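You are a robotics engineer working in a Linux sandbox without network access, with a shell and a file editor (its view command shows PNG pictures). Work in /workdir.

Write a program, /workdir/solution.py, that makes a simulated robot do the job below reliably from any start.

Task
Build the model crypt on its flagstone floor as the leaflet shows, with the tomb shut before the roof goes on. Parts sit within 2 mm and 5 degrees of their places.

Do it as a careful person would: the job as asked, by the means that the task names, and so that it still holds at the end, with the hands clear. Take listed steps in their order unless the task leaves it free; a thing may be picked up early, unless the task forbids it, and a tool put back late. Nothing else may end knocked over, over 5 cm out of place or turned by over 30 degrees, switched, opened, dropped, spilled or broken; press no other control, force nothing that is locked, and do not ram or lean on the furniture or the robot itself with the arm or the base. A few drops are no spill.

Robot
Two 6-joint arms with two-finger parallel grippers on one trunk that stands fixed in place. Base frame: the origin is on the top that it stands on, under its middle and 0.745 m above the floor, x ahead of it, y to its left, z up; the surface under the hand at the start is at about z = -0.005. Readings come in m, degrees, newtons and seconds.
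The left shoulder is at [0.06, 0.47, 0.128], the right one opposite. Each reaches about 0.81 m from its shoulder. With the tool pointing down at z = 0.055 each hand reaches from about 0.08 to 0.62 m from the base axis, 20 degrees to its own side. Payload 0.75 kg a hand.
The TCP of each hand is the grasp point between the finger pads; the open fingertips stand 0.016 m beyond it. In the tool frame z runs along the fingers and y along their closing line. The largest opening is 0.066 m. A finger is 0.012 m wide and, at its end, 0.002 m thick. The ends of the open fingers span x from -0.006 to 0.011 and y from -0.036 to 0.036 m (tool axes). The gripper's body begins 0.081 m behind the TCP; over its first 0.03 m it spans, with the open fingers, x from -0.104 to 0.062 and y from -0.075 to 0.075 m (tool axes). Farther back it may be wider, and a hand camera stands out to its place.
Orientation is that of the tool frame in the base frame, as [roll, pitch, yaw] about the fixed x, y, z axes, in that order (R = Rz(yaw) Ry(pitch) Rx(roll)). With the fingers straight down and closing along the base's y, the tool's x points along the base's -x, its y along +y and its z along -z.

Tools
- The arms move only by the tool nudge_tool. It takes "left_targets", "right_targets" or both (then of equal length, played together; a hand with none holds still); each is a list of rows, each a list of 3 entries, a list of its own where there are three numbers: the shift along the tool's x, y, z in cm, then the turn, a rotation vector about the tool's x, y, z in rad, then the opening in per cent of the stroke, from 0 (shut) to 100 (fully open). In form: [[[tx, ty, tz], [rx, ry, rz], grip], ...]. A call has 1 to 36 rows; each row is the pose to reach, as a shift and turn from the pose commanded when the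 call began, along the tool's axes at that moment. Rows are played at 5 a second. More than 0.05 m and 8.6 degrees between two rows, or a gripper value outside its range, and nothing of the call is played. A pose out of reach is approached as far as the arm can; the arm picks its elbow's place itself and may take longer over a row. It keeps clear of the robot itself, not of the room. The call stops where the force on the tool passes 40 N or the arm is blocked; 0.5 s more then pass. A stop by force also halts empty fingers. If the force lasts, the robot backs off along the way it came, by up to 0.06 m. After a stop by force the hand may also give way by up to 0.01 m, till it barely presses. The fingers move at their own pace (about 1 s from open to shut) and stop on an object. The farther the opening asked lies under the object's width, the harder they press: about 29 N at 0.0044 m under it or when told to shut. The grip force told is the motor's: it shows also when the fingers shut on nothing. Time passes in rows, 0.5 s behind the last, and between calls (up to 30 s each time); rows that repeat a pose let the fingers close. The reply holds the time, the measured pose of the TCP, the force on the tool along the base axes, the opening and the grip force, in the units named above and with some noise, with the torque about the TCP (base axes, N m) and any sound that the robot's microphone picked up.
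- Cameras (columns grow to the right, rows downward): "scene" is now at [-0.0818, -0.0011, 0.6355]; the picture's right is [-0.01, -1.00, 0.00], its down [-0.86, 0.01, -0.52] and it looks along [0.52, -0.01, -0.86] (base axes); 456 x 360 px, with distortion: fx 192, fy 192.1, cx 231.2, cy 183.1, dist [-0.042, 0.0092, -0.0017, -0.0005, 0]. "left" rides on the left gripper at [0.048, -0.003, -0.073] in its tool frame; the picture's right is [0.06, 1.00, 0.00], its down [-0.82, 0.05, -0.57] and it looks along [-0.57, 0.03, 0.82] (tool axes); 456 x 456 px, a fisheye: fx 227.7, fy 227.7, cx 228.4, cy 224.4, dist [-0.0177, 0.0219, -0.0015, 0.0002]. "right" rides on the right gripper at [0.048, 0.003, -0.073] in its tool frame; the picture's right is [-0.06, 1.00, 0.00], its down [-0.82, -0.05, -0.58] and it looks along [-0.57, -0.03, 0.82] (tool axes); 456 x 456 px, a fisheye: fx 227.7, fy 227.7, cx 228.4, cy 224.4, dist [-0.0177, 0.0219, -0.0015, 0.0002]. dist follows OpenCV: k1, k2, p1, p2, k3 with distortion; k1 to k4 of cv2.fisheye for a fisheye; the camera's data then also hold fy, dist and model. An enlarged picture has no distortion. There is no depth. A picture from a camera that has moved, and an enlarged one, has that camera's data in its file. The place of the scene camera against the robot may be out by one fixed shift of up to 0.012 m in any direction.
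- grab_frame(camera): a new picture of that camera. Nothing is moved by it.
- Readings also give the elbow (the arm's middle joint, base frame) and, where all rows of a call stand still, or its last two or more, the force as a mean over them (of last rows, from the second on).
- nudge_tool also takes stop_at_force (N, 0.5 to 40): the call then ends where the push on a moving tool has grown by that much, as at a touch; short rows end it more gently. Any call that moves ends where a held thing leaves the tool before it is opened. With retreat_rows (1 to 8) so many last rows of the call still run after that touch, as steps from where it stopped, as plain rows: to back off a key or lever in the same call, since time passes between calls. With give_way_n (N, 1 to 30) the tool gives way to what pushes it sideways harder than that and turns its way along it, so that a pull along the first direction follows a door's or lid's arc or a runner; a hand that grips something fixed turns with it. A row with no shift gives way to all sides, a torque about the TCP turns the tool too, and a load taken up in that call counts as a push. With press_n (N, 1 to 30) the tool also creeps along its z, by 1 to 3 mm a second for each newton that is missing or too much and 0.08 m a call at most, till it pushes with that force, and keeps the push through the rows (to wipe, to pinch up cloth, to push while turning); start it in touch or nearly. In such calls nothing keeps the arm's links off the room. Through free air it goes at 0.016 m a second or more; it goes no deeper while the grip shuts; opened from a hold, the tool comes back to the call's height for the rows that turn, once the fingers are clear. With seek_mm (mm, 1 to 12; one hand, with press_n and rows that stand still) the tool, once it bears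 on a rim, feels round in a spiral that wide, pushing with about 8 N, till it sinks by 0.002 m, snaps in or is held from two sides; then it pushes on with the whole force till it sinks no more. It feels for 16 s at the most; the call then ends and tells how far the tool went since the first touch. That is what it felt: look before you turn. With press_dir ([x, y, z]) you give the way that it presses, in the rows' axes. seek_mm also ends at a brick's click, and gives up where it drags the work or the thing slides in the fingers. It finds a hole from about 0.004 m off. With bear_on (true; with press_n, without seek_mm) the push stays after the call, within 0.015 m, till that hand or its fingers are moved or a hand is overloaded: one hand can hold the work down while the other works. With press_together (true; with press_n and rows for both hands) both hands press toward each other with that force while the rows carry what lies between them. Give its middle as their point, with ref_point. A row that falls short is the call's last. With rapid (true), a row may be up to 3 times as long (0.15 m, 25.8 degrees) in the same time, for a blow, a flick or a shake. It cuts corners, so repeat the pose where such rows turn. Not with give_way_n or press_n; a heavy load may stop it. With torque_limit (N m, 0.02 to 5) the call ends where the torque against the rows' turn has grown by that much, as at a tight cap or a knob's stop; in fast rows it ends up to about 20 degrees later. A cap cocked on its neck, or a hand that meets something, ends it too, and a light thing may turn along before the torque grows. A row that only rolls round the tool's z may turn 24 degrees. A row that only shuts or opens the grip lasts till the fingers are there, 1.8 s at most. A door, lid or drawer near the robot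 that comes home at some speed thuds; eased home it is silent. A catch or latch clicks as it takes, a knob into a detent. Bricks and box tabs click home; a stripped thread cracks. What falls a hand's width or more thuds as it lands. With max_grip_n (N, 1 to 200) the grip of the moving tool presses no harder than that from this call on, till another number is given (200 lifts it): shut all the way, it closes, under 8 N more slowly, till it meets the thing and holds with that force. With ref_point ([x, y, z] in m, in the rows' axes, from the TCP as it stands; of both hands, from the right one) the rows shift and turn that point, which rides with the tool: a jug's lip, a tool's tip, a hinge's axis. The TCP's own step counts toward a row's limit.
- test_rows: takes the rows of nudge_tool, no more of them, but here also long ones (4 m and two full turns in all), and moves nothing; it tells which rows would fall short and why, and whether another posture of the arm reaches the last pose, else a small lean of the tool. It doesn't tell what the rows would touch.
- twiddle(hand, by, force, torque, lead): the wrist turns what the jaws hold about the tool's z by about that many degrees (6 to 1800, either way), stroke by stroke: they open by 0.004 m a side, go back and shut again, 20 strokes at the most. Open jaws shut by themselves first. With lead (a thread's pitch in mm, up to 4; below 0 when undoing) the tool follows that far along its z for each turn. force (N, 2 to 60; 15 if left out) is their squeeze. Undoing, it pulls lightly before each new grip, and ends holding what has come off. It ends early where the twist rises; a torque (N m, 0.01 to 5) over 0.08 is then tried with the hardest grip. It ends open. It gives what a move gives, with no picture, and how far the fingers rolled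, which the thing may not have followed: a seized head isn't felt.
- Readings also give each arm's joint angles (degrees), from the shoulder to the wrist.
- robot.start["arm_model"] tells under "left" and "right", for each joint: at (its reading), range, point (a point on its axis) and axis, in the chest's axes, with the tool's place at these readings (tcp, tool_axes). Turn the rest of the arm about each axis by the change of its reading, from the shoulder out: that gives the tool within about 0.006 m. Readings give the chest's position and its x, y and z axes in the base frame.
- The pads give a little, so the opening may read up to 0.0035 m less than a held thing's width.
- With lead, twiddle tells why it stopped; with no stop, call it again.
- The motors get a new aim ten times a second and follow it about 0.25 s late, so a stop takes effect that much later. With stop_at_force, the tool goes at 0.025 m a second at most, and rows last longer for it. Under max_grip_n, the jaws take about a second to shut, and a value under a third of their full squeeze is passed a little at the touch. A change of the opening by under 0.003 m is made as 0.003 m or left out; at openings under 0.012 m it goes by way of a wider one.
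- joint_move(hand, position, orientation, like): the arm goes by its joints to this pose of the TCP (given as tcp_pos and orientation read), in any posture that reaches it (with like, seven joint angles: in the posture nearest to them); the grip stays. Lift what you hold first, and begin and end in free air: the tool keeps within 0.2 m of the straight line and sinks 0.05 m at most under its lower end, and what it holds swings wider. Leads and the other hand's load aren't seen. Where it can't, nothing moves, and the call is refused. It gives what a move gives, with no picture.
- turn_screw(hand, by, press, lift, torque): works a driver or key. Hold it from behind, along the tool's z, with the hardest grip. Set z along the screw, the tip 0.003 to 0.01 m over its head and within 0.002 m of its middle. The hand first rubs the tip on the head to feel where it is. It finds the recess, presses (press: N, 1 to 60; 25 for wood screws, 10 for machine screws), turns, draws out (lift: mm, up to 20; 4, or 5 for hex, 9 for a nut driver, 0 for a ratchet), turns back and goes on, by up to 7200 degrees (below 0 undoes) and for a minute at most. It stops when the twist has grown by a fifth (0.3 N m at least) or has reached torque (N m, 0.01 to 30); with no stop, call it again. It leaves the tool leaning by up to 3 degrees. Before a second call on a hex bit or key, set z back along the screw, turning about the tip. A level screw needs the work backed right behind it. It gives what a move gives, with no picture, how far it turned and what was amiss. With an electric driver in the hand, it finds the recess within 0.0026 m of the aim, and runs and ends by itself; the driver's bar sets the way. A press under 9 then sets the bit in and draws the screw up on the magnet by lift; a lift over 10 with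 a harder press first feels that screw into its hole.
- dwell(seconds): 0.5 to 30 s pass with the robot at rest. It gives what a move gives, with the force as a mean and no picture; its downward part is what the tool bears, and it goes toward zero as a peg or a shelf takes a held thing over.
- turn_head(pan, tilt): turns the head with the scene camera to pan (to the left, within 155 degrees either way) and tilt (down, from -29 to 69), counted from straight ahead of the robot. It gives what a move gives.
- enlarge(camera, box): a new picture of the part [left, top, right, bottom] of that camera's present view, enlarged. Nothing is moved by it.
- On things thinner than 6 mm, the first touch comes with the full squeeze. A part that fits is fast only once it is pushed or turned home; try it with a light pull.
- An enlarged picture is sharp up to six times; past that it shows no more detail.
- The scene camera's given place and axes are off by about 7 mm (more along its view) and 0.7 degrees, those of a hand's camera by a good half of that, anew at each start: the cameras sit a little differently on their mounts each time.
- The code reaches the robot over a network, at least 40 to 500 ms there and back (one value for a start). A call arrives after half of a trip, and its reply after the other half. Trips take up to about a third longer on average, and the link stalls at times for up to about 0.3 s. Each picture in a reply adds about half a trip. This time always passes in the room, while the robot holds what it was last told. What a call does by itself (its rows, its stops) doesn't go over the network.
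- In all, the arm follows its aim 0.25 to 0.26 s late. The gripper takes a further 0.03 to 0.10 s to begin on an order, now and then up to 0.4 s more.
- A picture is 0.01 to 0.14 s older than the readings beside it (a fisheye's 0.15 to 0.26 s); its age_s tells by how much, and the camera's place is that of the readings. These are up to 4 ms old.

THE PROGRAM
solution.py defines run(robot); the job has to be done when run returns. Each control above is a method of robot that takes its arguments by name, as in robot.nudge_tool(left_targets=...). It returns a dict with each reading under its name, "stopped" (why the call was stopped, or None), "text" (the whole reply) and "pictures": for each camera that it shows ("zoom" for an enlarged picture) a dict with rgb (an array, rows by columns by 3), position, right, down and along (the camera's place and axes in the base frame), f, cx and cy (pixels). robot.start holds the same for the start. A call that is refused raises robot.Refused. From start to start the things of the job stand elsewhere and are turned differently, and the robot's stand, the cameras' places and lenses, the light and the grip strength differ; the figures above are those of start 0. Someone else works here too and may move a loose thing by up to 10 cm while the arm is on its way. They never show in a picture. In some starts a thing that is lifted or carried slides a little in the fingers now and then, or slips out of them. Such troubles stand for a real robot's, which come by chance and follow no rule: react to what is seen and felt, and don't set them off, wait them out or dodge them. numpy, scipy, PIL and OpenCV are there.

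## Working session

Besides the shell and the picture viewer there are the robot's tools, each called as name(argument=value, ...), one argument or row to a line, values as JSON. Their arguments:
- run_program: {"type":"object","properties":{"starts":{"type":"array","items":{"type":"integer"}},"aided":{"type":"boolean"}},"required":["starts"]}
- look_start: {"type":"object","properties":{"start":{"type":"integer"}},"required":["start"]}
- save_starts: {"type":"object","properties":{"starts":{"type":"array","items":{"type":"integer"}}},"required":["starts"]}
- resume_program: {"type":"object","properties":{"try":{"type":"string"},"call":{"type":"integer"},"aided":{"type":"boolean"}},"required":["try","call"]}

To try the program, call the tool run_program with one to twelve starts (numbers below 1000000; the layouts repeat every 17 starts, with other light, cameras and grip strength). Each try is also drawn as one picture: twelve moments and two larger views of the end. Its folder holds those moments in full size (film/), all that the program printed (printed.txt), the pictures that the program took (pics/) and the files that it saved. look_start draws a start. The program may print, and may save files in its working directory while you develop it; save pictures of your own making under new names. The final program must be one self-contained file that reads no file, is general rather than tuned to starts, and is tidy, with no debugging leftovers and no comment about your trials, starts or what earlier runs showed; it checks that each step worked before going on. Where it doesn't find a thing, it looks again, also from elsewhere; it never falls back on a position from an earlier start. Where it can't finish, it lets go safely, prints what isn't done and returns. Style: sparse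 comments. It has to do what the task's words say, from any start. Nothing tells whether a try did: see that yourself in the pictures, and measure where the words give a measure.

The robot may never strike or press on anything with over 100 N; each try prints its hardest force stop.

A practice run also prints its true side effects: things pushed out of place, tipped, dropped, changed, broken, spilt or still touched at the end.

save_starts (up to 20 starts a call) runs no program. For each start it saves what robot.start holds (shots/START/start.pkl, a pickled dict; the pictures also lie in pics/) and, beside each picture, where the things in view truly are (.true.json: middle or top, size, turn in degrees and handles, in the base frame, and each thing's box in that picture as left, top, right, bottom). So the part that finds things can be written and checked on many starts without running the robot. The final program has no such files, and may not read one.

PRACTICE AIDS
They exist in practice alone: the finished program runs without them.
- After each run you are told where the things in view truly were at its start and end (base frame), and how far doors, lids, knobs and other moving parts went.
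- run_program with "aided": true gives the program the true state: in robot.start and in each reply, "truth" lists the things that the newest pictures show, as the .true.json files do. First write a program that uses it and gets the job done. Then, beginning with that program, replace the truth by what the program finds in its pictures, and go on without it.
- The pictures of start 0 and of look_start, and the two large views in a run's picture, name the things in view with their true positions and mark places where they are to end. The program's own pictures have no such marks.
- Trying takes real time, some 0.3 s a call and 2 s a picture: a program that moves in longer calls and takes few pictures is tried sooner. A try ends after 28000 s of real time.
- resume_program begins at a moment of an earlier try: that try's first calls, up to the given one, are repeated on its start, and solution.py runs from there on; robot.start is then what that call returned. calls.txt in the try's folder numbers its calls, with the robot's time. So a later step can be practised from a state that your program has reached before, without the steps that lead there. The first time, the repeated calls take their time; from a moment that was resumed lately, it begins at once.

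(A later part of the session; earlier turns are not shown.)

```bash
cd /workdir && cat src/d_parts.py src/d_parts2.py
```

```text
# ---------------------------------------------------------------- the kit

SIDES = (-1, 1)
OPENINGS = {"plain wall": None, "window wall": (10, 18), "barred wall": (18, 9), "door wall": (13.5, 0)}


def joint(shape, a, b, normal, width=0.9):
    across = unit(np.cross(normal, np.subtract(b, a)))
    for e in SIDES:
        shape.edge(a + e * across * width / 2, b + e * across * width / 2, normal, dark=-e * across, style=FINE)


def floor_shape():
    s = Shape().box((-110, 110), (-70, 70), (-16, 0), colour="stone")
    s.box((22, 58), (-80, -70), (-16, -6.5), colour="sand")
    for i, j in itertools.product(range(-5, 6), range(-3, 4)):
        s.patch(oblong(18.5, 18.3, 0.3, (i * 19.636, j * 19.43)), inside=-1, style=FINE)
    s.edges = [e for e in s.edges if abs(abs(e[0] + e[3]) / 2 - 0.04) > 0.0112
               or abs(e[1] + e[4]) / 2 > (0.021 if e[0] < 0 else 0.0108)]
    for at in itertools.product((-80, 0, 80), (-40, 40)):
        s.patch(oblong(11.1, 11.1, 0.3, at), inside=1, colour="dark")
    s.patch(oblong(27.6, 47.6, 0.3, (-40, 0)), inside=1)
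    s.patch(circle(16.75, 0.3, (40, 0)), inside=1)
    return s.done()


def tomb_shape():
    s = Shape().loft(oblong(23, 43, 0), oblong(26, 46, 2), oblong(26, 46, 20), colour="stone")
    s.patch(oblong(18, 38, 20), inside=1)
    return s.done()


def lid_shape():
    s = Shape().loft(oblong(28, 48, 7), oblong(28, 48, 15), oblong(19, 39, 18), colour="stone")
    s.loft(oblong(14, 34, 0), oblong(17, 37, 2), oblong(17, 37, 7), skip=(2,))
    s.patch([(6, 0, 18), (0, 14.7, 18), (-6, 0, 18), (0, -14.7, 18)], inside=1, colour="gold")
    return s.done()


def well_shape():
    s = Shape().loft(circle(14.8, 0), circle(16.07, 1.5), circle(16.07, 21), circle(15, 22), smooth=True, colour="stone")
    s.patch(circle(11.9, 22), inside=1, colour="water")
    return s.done()


def pillar_shape():
    s = Shape().box((-6, 6), (-6, 6), (0, 56), lines=False, colour="sand")
    for x, y in itertools.product(SIDES, SIDES):
        s.box((x * 3.07, x * 9.92), (y * 3.07, y * 9.92), (0, 56), colour="sand")
    for R in (rz(k * math.pi / 2) for k in range(4)):
        for e, z in zip(SIDES, (0, 56)):
            s.edge(R @ (6, -3.07, z), R @ (6, 3.07, z), R @ EX, e * EZ)
            s.edge(R @ (6, e * 3.07, 0), R @ (6, e * 3.07, 56), R @ EX)
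            for course in (14, 28, 42):
                joint(s, R @ (10, e * 3.07, course), R @ (10, e * 10, course), R @ EX, 0.5)
    s.loft(oblong(8, 8, -7), oblong(10, 10, -5.5), oblong(10, 10, 0), skip=(2,), colour="sand")
    return s.loft(circle(4, 56, n=12), circle(4, 61, n=12), circle(3, 63, n=12), smooth=True, colour="sand").done()


def wall_shape(opening=None, gap=0):
    """opening: half width and sill. gap: half width of a strip whose look is not known."""
    half, sill = opening or (gap, 0)
    s = Shape().box((-29.2, 29.2), (-4.85, 4.85), (0.4, 54), colour="stone")
    for e in SIDES:
        s.loft(oblong(3, 2.8, 0, (e * 30.7, 0)), *[oblong(4.2, 5.2, z, (e * 31.3, 0)) for z in (2.5, 54)], colour="stone")
        if opening:
            s.patch(upright((-half, half), (sill, 45), e * 4.85), e * EY, colour="any")
            s.patch(upright((-half - 3, half + 3), (45, 50), e * 5), e * EY, colour="sand")
        for z, side in itertools.product(range(0, 54, 9), SIDES):
            start = (half + 3 * bool(opening)) * (z >= sill)
            if z:
                joint(s, (side * start, e * 4.85, z), (side * 29.2, e * 4.85, z), e * EY)
            for x in (0, 15) if z % 18 else (7.5, 22.5):
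                if x >= start and x + side > 0:
                    joint(s, (side * x, e * 4.85, z + 1), (side * x, e * 4.85, z + 8), e * EY)
    for x in (-15, 0, 15):
        joint(s, (x, -4.85, 54), (x, 4.85, 54), EZ, 1.4)
    return s.done()


def roof_shape():
    s = Shape().box((-52, 52), (-52, 52), (0, 10), colour="stone")
    for i, j in itertools.product(range(-2, 3), repeat=2):
        s.patch(oblong(19.5, 19.5, 10, (i * 20.5, j * 20.5)), inside=-1, style=FINE)
    s.edges = [e for e in s.edges if not (abs(e[0] + e[3]) < 0.025 and abs(abs(e[1] + e[4]) - 0.082) < 0.004)]
    for y in (-40, 40):
        s.patch(oblong(57.6, 13.4, 10, (0, y)), inside=1)
        for x in (-40, 40):
            s.patch(circle(4.8, 10, (x, y), 12), inside=1, colour="dark")
    return s.loft(oblong(22, 22, 10), oblong(22, 22, 28), oblong(0.2, 0.2, 33), colour="sand").done()


def battlement_shape():
    s = Shape().loft(oblong(53.6, 9.6, 0), oblong(56, 12, 2.4), oblong(56, 12, 16), colour="stone")
    for x in (-22, 0, 22):
        s.box((x - 6, x + 6), (-6, 6), (16, 24), colour="stone")
    return s.done()


def brazier_shape():
    s = Shape().loft(circle(10.15, 0), circle(10.15, 17.5), smooth=True, skip=(1,), colour="dark")
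    s.loft(circle(11, 17.5), circle(11, 22.5), smooth=True, skip=(0,), colour="dark")
    s.patch(circle(4.8, 0, n=12), -EZ, inside=1)
    rings = [circle(r, z, n=8) for r, z in ((5, 22.5), (6.2, 30.7), (0.2, 35.7))]
    return s.loft(*rings, lines=False, colour="flame").done()


def rack_shape(size, places):
    s = Shape().loft(oblong(*size, 0), oblong(*size, 14), colour="sand")
    for at in places:
        s.patch(oblong(12, 12, 14, at), inside=1)
    return s.done()


def leaflet_shape():
    s = Shape()
    rings = [oblong(6, 440, z, (0.36 * z, 0)) for z in range(0, 281, 20)]
    for pair in zip(rings, rings[1:]):
        s.loft(*pair, lines=False)
    return s.done()


def trunk_shape():
    s = Shape().loft(circle(60, 0), circle(60, 25)).loft(circle(42, 0), circle(42, 600))
    for y in (-470, 470):
        s.box((-150, 167), (y - 110, y + 110), (0, 3)).box((-150, 135), (y - 90, y + 90), (0, 25))
        s.loft(circle(82, 0, (60, y)), circle(82, 85, (60, y))).loft(circle(65, 0, (60, y)), circle(65, 170, (60, y)))
    return s.done()


HAND_BOXES = (((-25, 25), (-76, 76), (-111, -81)), ((-32, 32), (-50, 50), (-150, -111)),
              ((34, 63), (-18, 18), (-100, -59)), ((-104, -25), (-25, 25), (-140, -93)),
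              ((-113, -104), (-25, 25), (-135, -108)), ((-35, 35), (-35, 35), (-235, -150)))


def hand_shape():
    s = Shape().box((-23, 23), (-40, 40), (-81, -49))
    for box in HAND_BOXES:
        s.box(*box)
    return s.done()


def finger_shape(width):
    s = Shape()
    for e in SIDES:
        def at(x, y, z):
            return x, e * (width / MM / 2 + y), z

        tip = [at(0.5, 0, 16), at(10.5, 0, 16), at(10.5, 1.8, 16), at(0.5, 1.8, 16)]
        s.loft(tip, [at(-23, 6.5, -49), at(23, 6.5, -49), at(23, 31, -49), at(-23, 31, -49)], lines=False)
        s.edge(tip[0], tip[1], -EZ, dark=e * EY)
        s.edge(tip[0], at(-16.1, 4.6, -30), -EZ, dark=e * EY)
        s.edge(tip[2], at(15.6, 13.5, -10), -EZ, dark=-EX)
    return s.done()


UP = np.eye(3)
ON_SIDE, ON_END, ON_TOP = rx(math.pi / 2), ry(math.pi / 2), rx(math.pi)


class Kind:
    """A sort of thing.

    fold: how often it repeats in a turn about z. rests: how it can lie. twin: a pose that looks much alike.
    holds: where fingers can pinch it, as axis, point and width in mm, the best first.
    hollows: sockets and slots as x, y, half length, half width and bottom in mm.
    """

    def __init__(self, name, shape, count, fold, rests=(UP,), holds=(), twin=None, hollows=None):
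        self.name, self.shape, self.count, self.fold = name, shape, count, fold
        self.rests, self.holds, self.twin, self.hollows = rests, holds, twin, hollows
        self.turns = np.array([pose(R=rz(2 * math.pi * k / fold)) for k in range(fold)])

    def twins(self, T):
        return [np.eye(4)] + [self.twin] * int(self.twin is not None and (T @ self.twin)[2, 2] > -0.8)

    def levelled(self, T):
        """T turned about the thing's middle until it stands or lies flat."""
        ups = [e * axis for axis in UP for e in SIDES] + [unit(T[2, :3] * (1, 1, 0))] * (self.fold == ROUND)
        up = T[:3, :3] @ max(ups, key=lambda u: T[2, :3] @ u)
        return self.turned(T, unit(np.cross(up, EZ)) * math.acos(min(up[2], 1)))

    def turned(self, T, turn):
        return pose(apply(T, self.shape.middle), rot(turn) @ T[:3, :3]) @ pose(-self.shape.middle)

    def nearest(self, T, like):
        """Of the poses that are the same as T, the one nearest to like."""
        return max(T @ self.turns, key=lambda X: np.sum(X[:3, :3] * like[:3, :3]))


SOCKETS = list(itertools.product((-80, 0, 80), (-40, 40)))
RACK_SOCKETS = list(itertools.product((-52, 0, 52), (-27.5, 27.5)))
RACK_SLOTS = [(0, -50), (0, 0), (0, 50)]
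ROUND = 24

FLOOR = Kind("floor", floor_shape(), 1, 1, twin=pose(R=rz(math.pi)), hollows=[(*at, 8, 8, -7) for at in SOCKETS])
LEAFLET = Kind("leaflet", leaflet_shape(), 1, 1)
PILLAR_RACK = Kind("pillar rack", rack_shape((156, 100), RACK_SOCKETS), 1, 2,
                   hollows=[(*at, 11, 11, 7) for at in RACK_SOCKETS])
WALL_RACK = Kind("wall rack", rack_shape((96, 145), ()), 2, 2, hollows=[(*at, 41, 12, 6) for at in RACK_SLOTS])
TOMB = Kind("tomb", tomb_shape(), 1, 2, (UP, ON_END, ON_SIDE, ON_TOP), [(EX, (0, 0, 12), 26), (EY, (0, 0, 12), 46)])
LID = Kind("lid", lid_shape(), 1, 2, (UP, ON_END, ON_SIDE, ON_TOP), [(EX, (0, 0, 12), 28), (EY, (0, 0, 12), 48)])
WELL = Kind("well", well_shape(), 1, ROUND, (UP, ON_SIDE, ON_TOP), [(EY, (0, 0, 13), 32)])
PILLAR = Kind("pillar", pillar_shape(), 6, 4, (ON_SIDE, UP), [(EY, (0, 0, z), 20) for z in (37, 27, 47)],
              pose((0, 0, 0.056), ON_TOP))
WALL = Kind("wall", wall_shape(gap=21), 6, 2, (UP, ON_SIDE, ON_END),
            [(EY, (x, 0, 45), 10) for x in (0, -16, 16)] + [(e * EZ, (0, 0, 27), 54) for e in SIDES],
            pose((0, 0, 0.054), ON_TOP))
ROOF = Kind("roof", roof_shape(), 1, 2, holds=[(EX, (0, 0, 18), 22), (EY, (0, 0, 18), 22)],
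            twin=pose(R=rz(math.pi / 2)), hollows=[(0, y, 31, 9, 6) for y in (-40, 40)])
BATTLEMENT = Kind("battlement", battlement_shape(), 2, 2, (UP, ON_SIDE, ON_TOP, ON_END),
                  [(EY, (0, 0, 13), 12), (EX, (0, 0, 13), 56)])
BRAZIER = Kind("brazier", brazier_shape(), 2, ROUND, (UP, ON_SIDE), [(EY, (0, 0, 14), 21.5)])
PARTS = (ROOF, WALL, BATTLEMENT, TOMB, LID, WELL, BRAZIER, PILLAR)
TRUNK, HAND_BODY = trunk_shape(), hand_shape()
WALL_SHAPES = {name: wall_shape(opening) for name, opening in OPENINGS.items()}


class Thing:
    """A thing at the pose T; goal is set while it sits in its place."""

    def __init__(self, kind, T):
        self.kind, self.shape, self.name, self.T = kind, kind.shape, kind.name, T
        self.score, self.goal, self.tries = 0.0, None, 0

    @property
    def middle(self):
        return apply(self.T, self.shape.middle)


class Goal:
    """A part's place on the floor, how far above it the part first engages, and the places that guide it."""

    def __init__(self, name, at, entry, hosts=(), turn=0):
        self.name, self.entry, self.hosts = name, entry * MM, hosts
        self.T = pose(np.multiply(at, MM), rz(turn * DEG))


def leaflet_steps():
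    """The floor's x runs from the tomb to the well, and its doorstep is at -y."""
    tomb = Goal("tomb", (-40, 0, -4), 4.3)
    pillars = {at: Goal("pillar", (*at, 0), 7.3) for at in SOCKETS}

    def around(*at):
        return [goal for socket, goal in pillars.items() if math.dist(socket, at) < 60]

    def wall(name, x, y):
        return Goal(name + " wall", (x, y, 0), 56, around(x, y), 0 if y else 90)

    roof = Goal("roof", (-40, 0, 56), 7, around(-40, 0))
    return [[tomb, Goal("well", (40, 0, -4), 4.3)],
            [Goal("lid", (-40, 0, 9), 7, [tomb])],
            list(pillars.values()),
            [wall("plain", -40, 40), wall("window", 40, 40)],
            [wall("window", -80, 0), wall("plain", 80, 0)],
            [wall("barred", -40, -40), wall("door", 40, -40)],
            [roof],
            [Goal("battlement", (-40, y, 62), 4, [roof]) for y in (-40, 40)],
            [Goal("brazier", (80, y, 56), 7, around(80, y)) for y in (-40, 40)]]


STEPS = leaflet_steps()
GOALS = sum(STEPS, [])
```

```bash
cd /workdir && cat src/g_arm.py src/h_plan.py
```

```text
# ---------------------------------------------------------------- arms

STROKE = 0.066


class Trouble(Exception):
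    """A step did not work out."""


def pixels(lens, T, pts):
    """Where the points show in the whole picture of the camera that stands at T."""
    p = apply(inv(T), pts)
    radius = np.maximum(norm(p[:, :2]), 1e-9)
    angle = np.arctan2(radius, p[:, 2])
    r = angle if lens["model"] == "fisheye" else np.tan(np.minimum(angle, 1.1))
    r = r * (1 + lens["dist"][0] * r ** 2 + lens["dist"][1] * r ** 4)
    return p[:, :2] * (lens["f"] * r / radius)[:, None] + (lens["cx"], lens["cy"])


def enlarge(robot, camera, lens, middle, share):
    size = np.array(lens["rgb"].shape[1::-1])
    low = np.clip(middle - size * share / 2, 0, size * (1 - share))
    box = [int(round(n)) for n in np.r_[low, low + size * share]]
    return robot.enlarge(camera=camera, box=box)["pictures"]["zoom"]


class Head:
    """The scene camera; fix corrects its given pose."""

    def __init__(self, robot):
        robot.turn_head(pan=0, tilt=58)
        robot.dwell(seconds=0.5)
        self.robot, self.fix = robot, np.eye(4)
        self.lens = robot.grab_frame(camera="scene")["pictures"]["scene"]
        self.given = View(self.lens).T

    @property
    def camera(self):
        return self.fix @ self.given

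    def look(self, pts):
        """A picture of the points, from as many enlargements as that takes."""
        uv = pixels(self.lens, self.camera, pts)
        stride = np.array(self.lens["rgb"].shape[1::-1]) / 6.6
        corner = uv.min(0) - -np.ptp(uv, axis=0) % stride / 2
        middles = corner + (np.unique((uv - corner) // stride, axis=0) + 0.5) * stride
        view = View(stitch([enlarge(self.robot, "scene", self.lens, middle, 1 / 5.8) for middle in middles]))
        view.T = self.fix @ view.T
        return view


class Arm:
    """One arm, with its calibration (base shift, joint offsets, camera mount) and its joints' friction."""

    PRIOR = np.r_[[10 * MM] * 3, np.array([0.15, 0.15, 0.6, 1.2, 1.2, 1.2, 2.5, 2, 2.2]) * DEG,
                  [3.5 * MM] * 3, [0.3 * DEG] * 3, np.array([0.6, 0.6, 0.3, 0.3]) * DEG]

    def __init__(self, robot, side):
        self.robot, self.side = robot, side
        self.lens = robot.start["pictures"][side]
        self.learnt, self.bias = np.zeros((2, 6)), np.zeros(6)
        self.aim, self.opening = None, STROKE
        self.held, self.hold = None, None
        self.unlearn()
        self.read(robot.start)
        self.mount = inv(fk(side, self.q)) @ View(self.lens).T

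    def read(self, reply):
        R = Rotation.from_euler("xyz", reply[self.side + "_orientation"], degrees=True).as_matrix()
        sign = -1 if self.side == "left" else 1
        q = np.delete(reply[self.side + "_joint angles"], 2) * DEG * (sign, 1, 1, sign, 1, sign)
        weight = np.array([1e4] * 3 + [600] * 3)
        J = jacobian(self.side, q) * weight[:, None]
        miss = delta(fk(self.side, q), pose(reply[self.side + "_tcp_pos"], R)) * weight
        self.q = q + np.linalg.solve(J.T @ J + np.eye(6) * 600 ** 2, J.T @ miss)
        self.width, self.reply = reply[self.side + "_gripper_width"], reply

    # calibration

    def unlearn(self):
        self.fix, self.doubt, self.sightings, self.tips = np.zeros(len(self.PRIOR)), np.diag(self.PRIOR), [], np.eye(4)

    @property
    def calibrated(self):
        return len(self.sightings) >= 5

    def levers(self, q):
        """Measures of the weight that the shoulder, elbow, forearm and wrist bear."""
        elbow, wrist, T = chain(self.side, q)
        out = rz(q[0])[:, 0]
        near, far = (elbow - SHOULDER[self.side]) @ out, (wrist + 0.07 * T[:3, 2] - SHOULDER[self.side]) @ out
        return np.r_[far + 0.8 * near, far - near, np.cross(T[:3, 2], EZ) @ jacobian(self.side, q)[3:, 3:5]]

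    def offsets(self, q):
        return self.fix[6:12] + np.r_[0, self.fix[18:] * self.levers(q), 0]

    @property
    def base(self):
        return moved(np.eye(4), self.fix[:6])

    @property
    def eye(self):
        return moved(self.mount, self.fix[12:18])

    @property
    def camera(self):
        return self.flange(self.q) @ self.eye

    @property
    def T(self):
        return self.tool(self.q)

    def flange(self, q):
        return self.base @ fk(self.side, q + self.offsets(q))

    def tool(self, q):
        return self.flange(q) @ self.tips

    def joints(self, T):
        """The readings at which the fingers truly stand at T; for many poses, without the share of the load."""
        q = ik(self.side, inv(self.base) @ T @ inv(self.tips))
        return q - (self.fix[6:12] if q.ndim > 1 else self.offsets(q - self.fix[6:12]))

    def influence(self, q, point):
        """How each calibration value moves a point that rides with the camera."""
        T = self.flange(q)
        J = carried(jacobian(self.side, q + self.offsets(q)), point - T[:3, 3])
        mount = carried(np.kron(np.eye(2), T[:3, :3]), point - apply(T, self.eye[:3, 3]))
        return np.c_[carried(np.eye(6), point), J, mount, J[:, 1:5] * self.levers(q)]

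    def uncertainty(self, point):
        return np.c_[1.5 * self.influence(self.q, point) @ self.doubt, spread(0.5, 0.2)]

    def learn(self, view, seen, known, L):
        """Calibrates on a thing that stands at known and was seen at seen, with the spread L."""
        self.sightings.append((view.q, inv(view.T) @ seen, known, inv(compact(np.c_[L, spread(0.25, 0.08)]))))
        for step in range(4):
            H, b = np.diag(self.PRIOR ** -2), -self.fix / self.PRIOR ** 2
            for q, relative, known, W in self.sightings:
                guess = self.flange(q) @ self.eye @ relative
                J, miss = W @ self.influence(q, guess[:3, 3]), W @ delta(guess, known)
                trust = 1 / (1 + miss @ miss / 25) if step else 1
                H, b = H + trust * J.T @ J, b + trust * J.T @ miss
            self.fix = self.fix + np.linalg.solve(H, b)
        self.doubt = root(inv(H))

    def look(self, pts):
        uv = pixels(self.lens, self.camera, pts)
        share = np.clip(np.ptp(uv, axis=0).max() / len(self.lens["rgb"]), 1 / 6, 0.62)
        view = View(enlarge(self.robot, self.side, self.lens, (uv.min(0) + uv.max(0)) / 2, share))
        miss = delta(fk(self.side, self.q), view.T @ inv(self.mount))
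        self.q = view.q = self.q + np.linalg.lstsq(jacobian(self.side, self.q), miss, rcond=0.01)[0]
        view.T = self.camera
        return view

    def find_tips(self):
        view = self.look(apply(self.T, [(0.01, -0.045, 0.02), (-0.01, 0.045, -0.01)]))
        fit = Fit(finger_shape(self.width), self.T, spread(2.5, 0.2), [(view, ())])
        note('tips', fit.score, (inv(self.T) @ fit.T)[:3, 3] / MM, self.fix[:18] / np.r_[U, [DEG] * 6, U])  #dev
        if fit.score > 0.5:
            self.tips = self.tips @ pose((inv(self.T) @ fit.T)[:3, 3])

    # motion

    def band(self, q):
        """How far each joint stands from its aim while it turns up (first row) or down (second row)."""
        shoulder, elbow = self.levers(q)[:2]
        return self.learnt + DEG * np.array([[-0.25, 0.1 + 0.6 * shoulder, 0.45 * elbow, -0.2, -0.04, -0.3],
                                             [0.25, 0.3 + 2.5 * shoulder, 0.2 + 2.7 * elbow, 0.2, 0.22, 0.3]])

    def send(self, aims, openings):
        if self.aim is None:
            self.anchor()
        for i in range(0, len(aims), 36):
            steps = [inv(fk(self.side, self.aim)) @ fk(self.side, a) for a in aims[i:i + 36]]
            rows = [[(S[:3, 3] * 100).tolist(), rotvec(S[:3, :3]).tolist(), float(np.clip(100 * w / STROKE, 0, 100))]
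                    for S, w in zip(steps, openings[i:])]
            before = (self.q, self.aim)  #dev
            self.read(self.robot.nudge_tool(**{self.side + "_targets": rows}))
            moves(self, before, aims[i:i + 36])  #dev
            self.aim, self.opening = aims[i + len(rows) - 1], openings[i + len(rows) - 1]
            if self.reply["stopped"]:
                self.aim = None
                raise Trouble("the arm stopped: " + str(self.reply["stopped"]))

    def back_off(self):
        """Rises a little after a stop, when the commanded pose is known only roughly."""
        up = fk(self.side, self.q)[2, :3]
        rows = [[(up * cm).tolist(), [0, 0, 0], 100 * self.opening / STROKE] for cm in (1, 2, 3, 4)]
        self.read(self.robot.nudge_tool(**{self.side + "_targets": rows}))

    def anchor(self):
        """Rows count from the commanded pose; this sets it to a known one at which the arm stays put."""
        aim = self.q - self.band(self.q).mean(0)
        T = fk(self.side, aim)
        angles = Rotation.from_matrix(T[:3, :3]).as_euler("xyz", degrees=True)
        self.read(self.robot.joint_move(hand=self.side, position=T[:3, 3].tolist(), orientation=angles.tolist(),
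                                        like=list(self.reply[self.side + "_joint angles"])))
        self.aim = aim

    def follow(self, path, pace=0.03, opening=None, wait=0, rest=1):
        """Moves through the joint readings in path, by about pace per row, allowing for friction and sag."""
        start = self.q
        knots = np.array([start] + list(path))
        steps = [jacobian(self.side, (a + b) / 2) @ (b - a) for a, b in zip(knots, knots[1:])]
        cost = np.r_[0, np.cumsum([max(norm(d[:3]) / pace, norm(d[3:]) / (6.5 * DEG), 1e-6) for d in steps])]
        cost += np.r_[0, np.cumsum(np.abs(np.diff(knots, axis=0)).max(1))] / (60 * DEG)
        at = np.linspace(0, cost[-1], math.ceil(cost[-1]) + 1)
        if len(at) > 3:
            at = np.r_[0, at[1] * 0.35, at[1:-1], at[-1] - at[1] * 0.3, at[-1]]
        qs = np.array([np.interp(at, cost, column) for column in knots.T]).T
        way, aims = np.zeros(6), []
        for a, b in zip(qs, qs[1:]):
            way = np.clip(way + (b - a) / (0.05 * DEG), -1, 1)
            low, high = self.band(b)
            aims.append(b - (low + high) / 2 + way * (high - low) / 2)
        aims = self.within_limits(aims) + aims[-1:] * rest
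        aims = [self.aim] * wait + aims
        self.send(aims, [self.opening if opening is None else opening] * len(aims))
        return way * (np.abs(qs[-1] - qs[max(len(qs) - 4, 0)]) > 0.25 * DEG)

    def within_limits(self, aims):
        if self.aim is None:
            self.anchor()
        out = [self.aim]
        for aim in aims:
            d = delta(fk(self.side, out[-1]), fk(self.side, aim))
            out += list(np.linspace(out[-1], aim, 2 + int(max(norm(d[:3]) / 0.046, norm(d[3:]) / (8 * DEG))))[1:])
        return out[1:]

    def travel(self, path, **how):
        """A move through free air, from which the friction of the joints is learnt."""
        way = self.follow(path, **how)
        miss = np.clip(self.q - self.aim - self.band(self.q), -0.4 * DEG, 0.4 * DEG)
        self.learnt += 0.12 * miss * [way > 0.9, way < -0.9]

    def line(self, A, B):
        steps = np.linspace(0, 1, 2 + int(norm(A[:3, 3] - B[:3, 3]) / 0.01))[1:]
        path = np.array([self.joints(blend(A, B, t)) for t in steps])
        low = self.joints(min(A, B, key=lambda T: T[2, 3]))
        return list(np.clip(low + wrap(path - low), *LIMITS))

    def rise(self, height, pace=0.01):
        self.travel(self.line(self.T, shifted(self.T, height * EZ)), pace=pace)

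    def grip(self, opening, rows=4):
        if self.aim is None:
            self.anchor()
        self.send([self.aim] * rows, [opening] * rows)


# ---------------------------------------------------------------- planning

MARGINS = np.array([0, 2, 4, 7, 12, 20])
TIERS = [(8 * MM, 2, 4, 0.0), (5 * MM, 1, 3, 0.7), (2.5 * MM, 0, 1, 3.0)]  # finger gap, margins of tips and hand, cost
TIP = np.array([5.5, 0, 16]) * MM


def hand_points():
    """Points on the gripper: place, the side that they move to as it opens, whether they face outward."""
    rows = []
    for z, side, outer in itertools.product((16, 13, 10, 6, 1, -5, -12, -20, -29, -39, -49, -60, -71), SIDES, (0, 1)):
        low, high, y = (np.interp(z, (-49, -20, 16), values) for values in
                        ((-23, -12.5, 0.5), (23, 17.5, 10.5), (31, 18, 2) if outer else (6.5, 3.6, 0)))
        rows += [(x, side * y, z, side, outer) for x in np.linspace(low, high, 3)]
    for box in HAND_BOXES:
        grid = np.array(list(itertools.product(*[np.linspace(a, b, 2 + (b - a) // 19) for a, b in box])))
        rows += [(*p, 0, 0) for p in grid[np.any((grid == grid[0]) | (grid == grid[-1]), 1)]]
    return np.array(rows) * (MM, MM, MM, 1, 1)


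HAND_POINTS = hand_points()


def grasps_of(kind):
    """The tool's poses in the thing's frame, their widths and their costs."""
    found = []
    for (rank, (axis, point, width)), angle in itertools.product(enumerate(kind.holds), range(0, 360, 10)):
        R = np.c_[np.roll(axis, 1), axis, np.cross(np.roll(axis, 1), axis)] @ ry(angle * DEG)
        for depth, cost in ((3, 0), (-1, 0.7), (-5, 2)):
            G = pose(np.multiply(point, MM), R) @ pose(EZ * depth * MM - TIP)
            hand = HAND_POINTS[:, :3] + EY * HAND_POINTS[:, 3:4] * (width / 2 + 1.5) * MM
            pinched = apply(G, [TIP - 3.5 * MM * EZ])[0]
            if kind.shape.distance(apply(G, hand)).min() > 0 and np.all((kind.shape.low < pinched) & (pinched < kind.shape.high)):
                found.append((G, width * MM, cost + 0.4 * min(rank, 2)))
    return [np.array(column) for column in zip(*found)]


GRASPS = {kind: grasps_of(kind) for kind in PARTS}


class Terrain:
    """The height of everything on the bench in mm, widened by each of the margins."""

    LOW, SIZE = np.array([-0.25, -0.8, TABLE]), np.array([1050, 1600])

    def __init__(self, bench, without=()):
        solids = [apply(t.T, corners) for t in bench.things if t not in without for corners in t.shape.corners]
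        solids += [corners + EZ * TABLE for corners in TRUNK.corners]
        solids.append(apply(bench.mat, oblong(*2 * bench.mat_half, 0)))
        top = np.zeros(self.SIZE, np.uint8)
        for pts in sorted(solids, key=lambda p: p[:, 2].max()):
            cells = np.round((pts - self.LOW) / MM).astype(np.int32)
            cv2.fillConvexPoly(top, cv2.convexHull(cells[:, [1, 0]]), int(np.clip(cells[:, 2].max(), 0, 255)))
        discs = [cv2.getStructuringElement(cv2.MORPH_ELLIPSE, (2 * m + 1, 2 * m + 1)) for m in MARGINS]
        self.maps = np.array([cv2.dilate(top, disc) for disc in discs])

    def height(self, pts, margin):
        cells = np.clip(((pts[..., :2] - self.LOW[:2]) / MM + 0.5).astype(int), 0, self.SIZE - 1)
        top = self.maps[margin, cells[..., 0], cells[..., 1]]
        return TABLE + top * MM + 0.05 * (top == 255)

    def slack(self, poses, widths, tier):
        """How far the hand could sink from each pose before it comes too near to something."""
        gap, fine, coarse, _ = tier
        bulky = HAND_POINTS[:, 2] < -10 * MM
        apart = HAND_POINTS[:, 3] * (np.reshape(widths, (-1, 1)) / 2 + gap * HAND_POINTS[:, 4])
        pts = (HAND_POINTS[:, :3] + apart[..., None] * EY) @ poses[:, :3, :3].transpose(0, 2, 1) + poses[:, None, :3, 3]
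        room = pts[..., 2] - self.height(pts, np.where(bulky, coarse, fine))
        return (room - MM * np.where(bulky, MARGINS[coarse], MARGINS[fine] / 2)).min(1)

    def tiers(self, poses, widths):
        """For each pose the first tier at which the hand is clear, or one past the last."""
        tier = np.zeros(len(poses), int)
        for k, limits in enumerate(TIERS):
            which = np.flatnonzero(tier == k)
            tier[which] += self.slack(poses[which], widths[which], limits) < 0
        return tier

    def spots(self, radius):
        """Level, empty places between the arms, the roomiest first."""
        top = self.maps[0, ::4, ::4]
        step = cv2.morphologyEx(top, cv2.MORPH_GRADIENT, np.ones((3, 3)))
        level, room = (4 * MM * cv2.distanceTransform(mask.astype(np.uint8), cv2.DIST_L2, 5)
                       for mask in (step == 0, top < (MAT - TABLE) / MM + 2))
        xy = np.indices(top.shape).transpose(1, 2, 0) * 4 * MM + self.LOW[:2]
        worth = np.minimum(room, 0.09) + 0.04 - 0.1 * np.abs(xy[..., 1])
        worth *= (level > radius + 0.006) & (room > radius + 0.012) & np.all(np.abs(xy - (0.28, 0)) < (0.21, 0.33), -1)
        found = []
        while worth.max() > 0 and len(found) < 7:
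            cell = np.unravel_index(worth.argmax(), worth.shape)
            found.append(np.r_[xy[cell], TABLE + top[cell] * MM])
            worth *= norm(xy - xy[cell]) > 0.08
        return found


def strain(arm, poses):
    """The cost of an arm's posture at tool poses from which it must be able to rise."""
    low, high = arm.joints(poses), arm.joints(shifted(poses, 0.07 * EZ))
    room = np.minimum(np.minimum(low, high) - LIMITS[0], LIMITS[1] - np.maximum(low, high)) / DEG
    wrist = poses[:, :3, 3] - HAND * poses[:, :3, 2] - SHOULDER[arm.side]
    fine = (room.min(1) > 0) & (room[:, 2] > 6) & (np.abs(low - high).max(1) < 0.9) & (wrist[:, 2] > 0)
    cost = np.sum(np.maximum(1 - room / (5, 5, 27, 15, 8, 15), 0) ** 2 * (1, 1, 4, 1, 1, 1), 1)
    cost += 2 * np.maximum(1 - norm(wrist[:, :2]) / 0.2, 0) + 0.06 * (low[:, 5] ** 2 + low[:, 3] ** 2)
    return np.where(fine, cost, np.inf)


class Placement:
    """A thing at the pose T, and the cost of each grasp of it there by each arm."""

    def __init__(self, kind, T, arms, terrain, extra=0.0):
        G, widths, _ = GRASPS[kind]
        self.poses, self.extra = T @ kind.turns, extra
        tools = self.poses[:, None] @ G
        steep = (tools[..., 2, 2] < -0.3) & (np.abs(tools[..., 2, 1]) < (0.2 if kind.fold == ROUND else 0.6))
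        tools, widths = tools[steep], np.broadcast_to(widths, steep.shape)[steep]
        cost = np.array([strain(arm, tools) for arm in arms]) + 2.5 * (1 + tools[:, 2, 2]) ** 2 + 2 * np.abs(tools[:, 2, 1])
        near = np.isfinite(cost).any(0)
        cost[:, near] += np.array([tier[3] for tier in TIERS] + [np.inf])[terrain.tiers(tools[near], widths[near])]
        table = np.full((len(arms),) + steep.shape, np.inf)
        table[:, steep] = cost
        self.cost, self.turn = table.min(1), table.argmin(1)


class Leg:
    """The best way to carry a thing between two placements in one grasp."""

    def __init__(self, thing, arms, start, end):
        G, widths, costs = GRASPS[thing.kind]
        total = start.cost + costs + end.cost + end.extra
        a, k = np.unravel_index(total.argmin(), total.shape)
        self.thing, self.arm, self.G, self.width, self.cost = thing, arms[a], G[k], widths[k], total[a, k]
        self.start, self.end, self.goal = start.poses[start.turn[a, k]], end.poses[end.turn[a, k]], None


def stopovers(kind, arms, terrain):
    found = []
    for spot, (rank, R) in itertools.product(terrain.spots(kind.shape.radius), enumerate(kind.rests)):
        for yaw in np.arange(0, 360 / (kind.fold if abs(R[2, 2]) > 0.99 else 1), 30):
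            T = pose(R=rz(yaw * DEG) @ R)
            foot = np.r_[apply(T, kind.shape.middle)[:2], apply(T, kind.shape.vertices)[:, 2].min()]
            found.append(Placement(kind, shifted(T, spot - foot), arms, terrain, 2.5 + 1.5 * min(rank, 1)))
    return found


def first_leg(thing, arms, terrain, start, end):
    """The first leg of the cheapest way from start to end, by way of the table where that is better."""
    ends = [end]
    if Leg(thing, arms, start, end).cost > 3:
        ends += stopovers(thing.kind, arms, terrain)
        costs, extras = np.array([p.cost for p in ends]), np.array([p.extra for p in ends])
        onward = np.where(extras, np.inf, 0)
        for _ in range(3):
            best = (costs + onward[:, None, None]).min(0) + GRASPS[thing.kind][2]
            onward = np.minimum(onward, extras + (costs + best).min((1, 2)))
        for placement, value in zip(ends, onward):
            placement.extra = value
    legs = [Leg(thing, arms, start, placement) for placement in ends]
    leg = min(legs, key=lambda x: x.cost)
    return leg, leg is legs[0]


def next_leg(bench, arms, goals, setbacks=0):
    """Matches the loose parts to the goals of one step and picks the move to make first.

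    Setbacks vary the choice of grasp.
    """
    parts = [t for t in bench.things if not t.goal and t.name in [g.name for g in goals]]
    table, options = np.full((len(parts), len(goals)), 100.0), {}
    for i, thing in enumerate(parts):
        terrain = Terrain(bench, [thing])
        start = Placement(thing.kind, thing.T, arms, terrain)
        start.cost += min(setbacks, 4) * (np.random.default_rng(setbacks).random(start.cost.shape) > 0.25)
        for j, goal in enumerate(goals):
            if goal.name == thing.name:
                end = Placement(thing.kind, bench.floor.T @ goal.T, arms, terrain)
                far = norm(thing.T[:3, 3] - end.poses[0, :3, 3])
                table[i, j] = min(Leg(thing, arms, start, end).cost, 4.5) + far - 20 * (far < 0.03)
                options[i, j] = (terrain, start, end)

    def urgency(pair):
        in_the_way = np.all(np.abs(apply(inv(bench.floor.T), parts[pair[0]].middle)) < (0.11, 0.07, 1))
        return 50 * in_the_way + 3 * np.minimum(options[pair][2].cost, 5).mean() - 0.3 * table[pair]

    for i, j in sorted(filter(options.get, zip(*linear_sum_assignment(table))), key=urgency, reverse=True):
        leg, direct = first_leg(parts[i], arms, *options[i, j])
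        if np.isfinite(leg.cost):
            leg.goal = goals[j] if direct else None
            return leg
    raise Trouble("no way is found to the " + " or the ".join(sorted({goal.name for goal in goals})))


def route(arm, T, terrain):
    """Joint readings that lead up, across and down to the tool pose T, drawing the arm in where it has to."""
    load = apply(arm.hold, thinned(arm.held.shape.marks(6 * MM)[:, :3], 400)) if arm.held else TIP[None]
    start, tried = arm.T, []
    lowest = min(start[2, 3], T[2, 3]) + 0.025 if arm.held else 0.115
    for level, tuck in sorted(itertools.product(lowest + np.arange(0, 0.22, 0.015), (0, 10, 20, 35)),
                              key=lambda way: way[0] + way[1] / 150):
        a, b = (shifted(X, EZ * max(level - X[2, 3], 0)) for X in (start, T))
        up, down = arm.line(start, a), arm.line(T, b)[::-1] + arm.line(T, T)
        t = np.linspace(0, 1, 4 + int(np.abs((up[-1] - down[0]) * (3, 3, 2, 1, 1, 0.6)).max() / (5 * DEG)))[:, None]
        across = up[-1] + t * (down[0] - up[-1]) + (1 - (2 * t - 1) ** 4) * (0, -1, 1, 0, 0, 0) * tuck * DEG
        across = np.clip(across, *LIMITS)
        poses = np.array([arm.tool(q) for q in across])
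        pts = load @ poses[:, :3, :3].transpose(0, 2, 1) + poses[:, None, :3, 3]
        slack = min(terrain.slack(poses, arm.width if arm.held else STROKE, (0, 4, 4, 0))[1:-1].min(),
                    (pts[..., 2] - terrain.height(pts, 3)).min() - 8 * MM)
        tried.append((slack - 0.0002 * len(tried), up + list(across[1:-1]) + down))
        if slack > 6 * MM:
            return tried[-1][1]
    note('route is tight', max(x[0] for x in tried))  #dev
    return max(tried, key=lambda x: x[0])[1]
```

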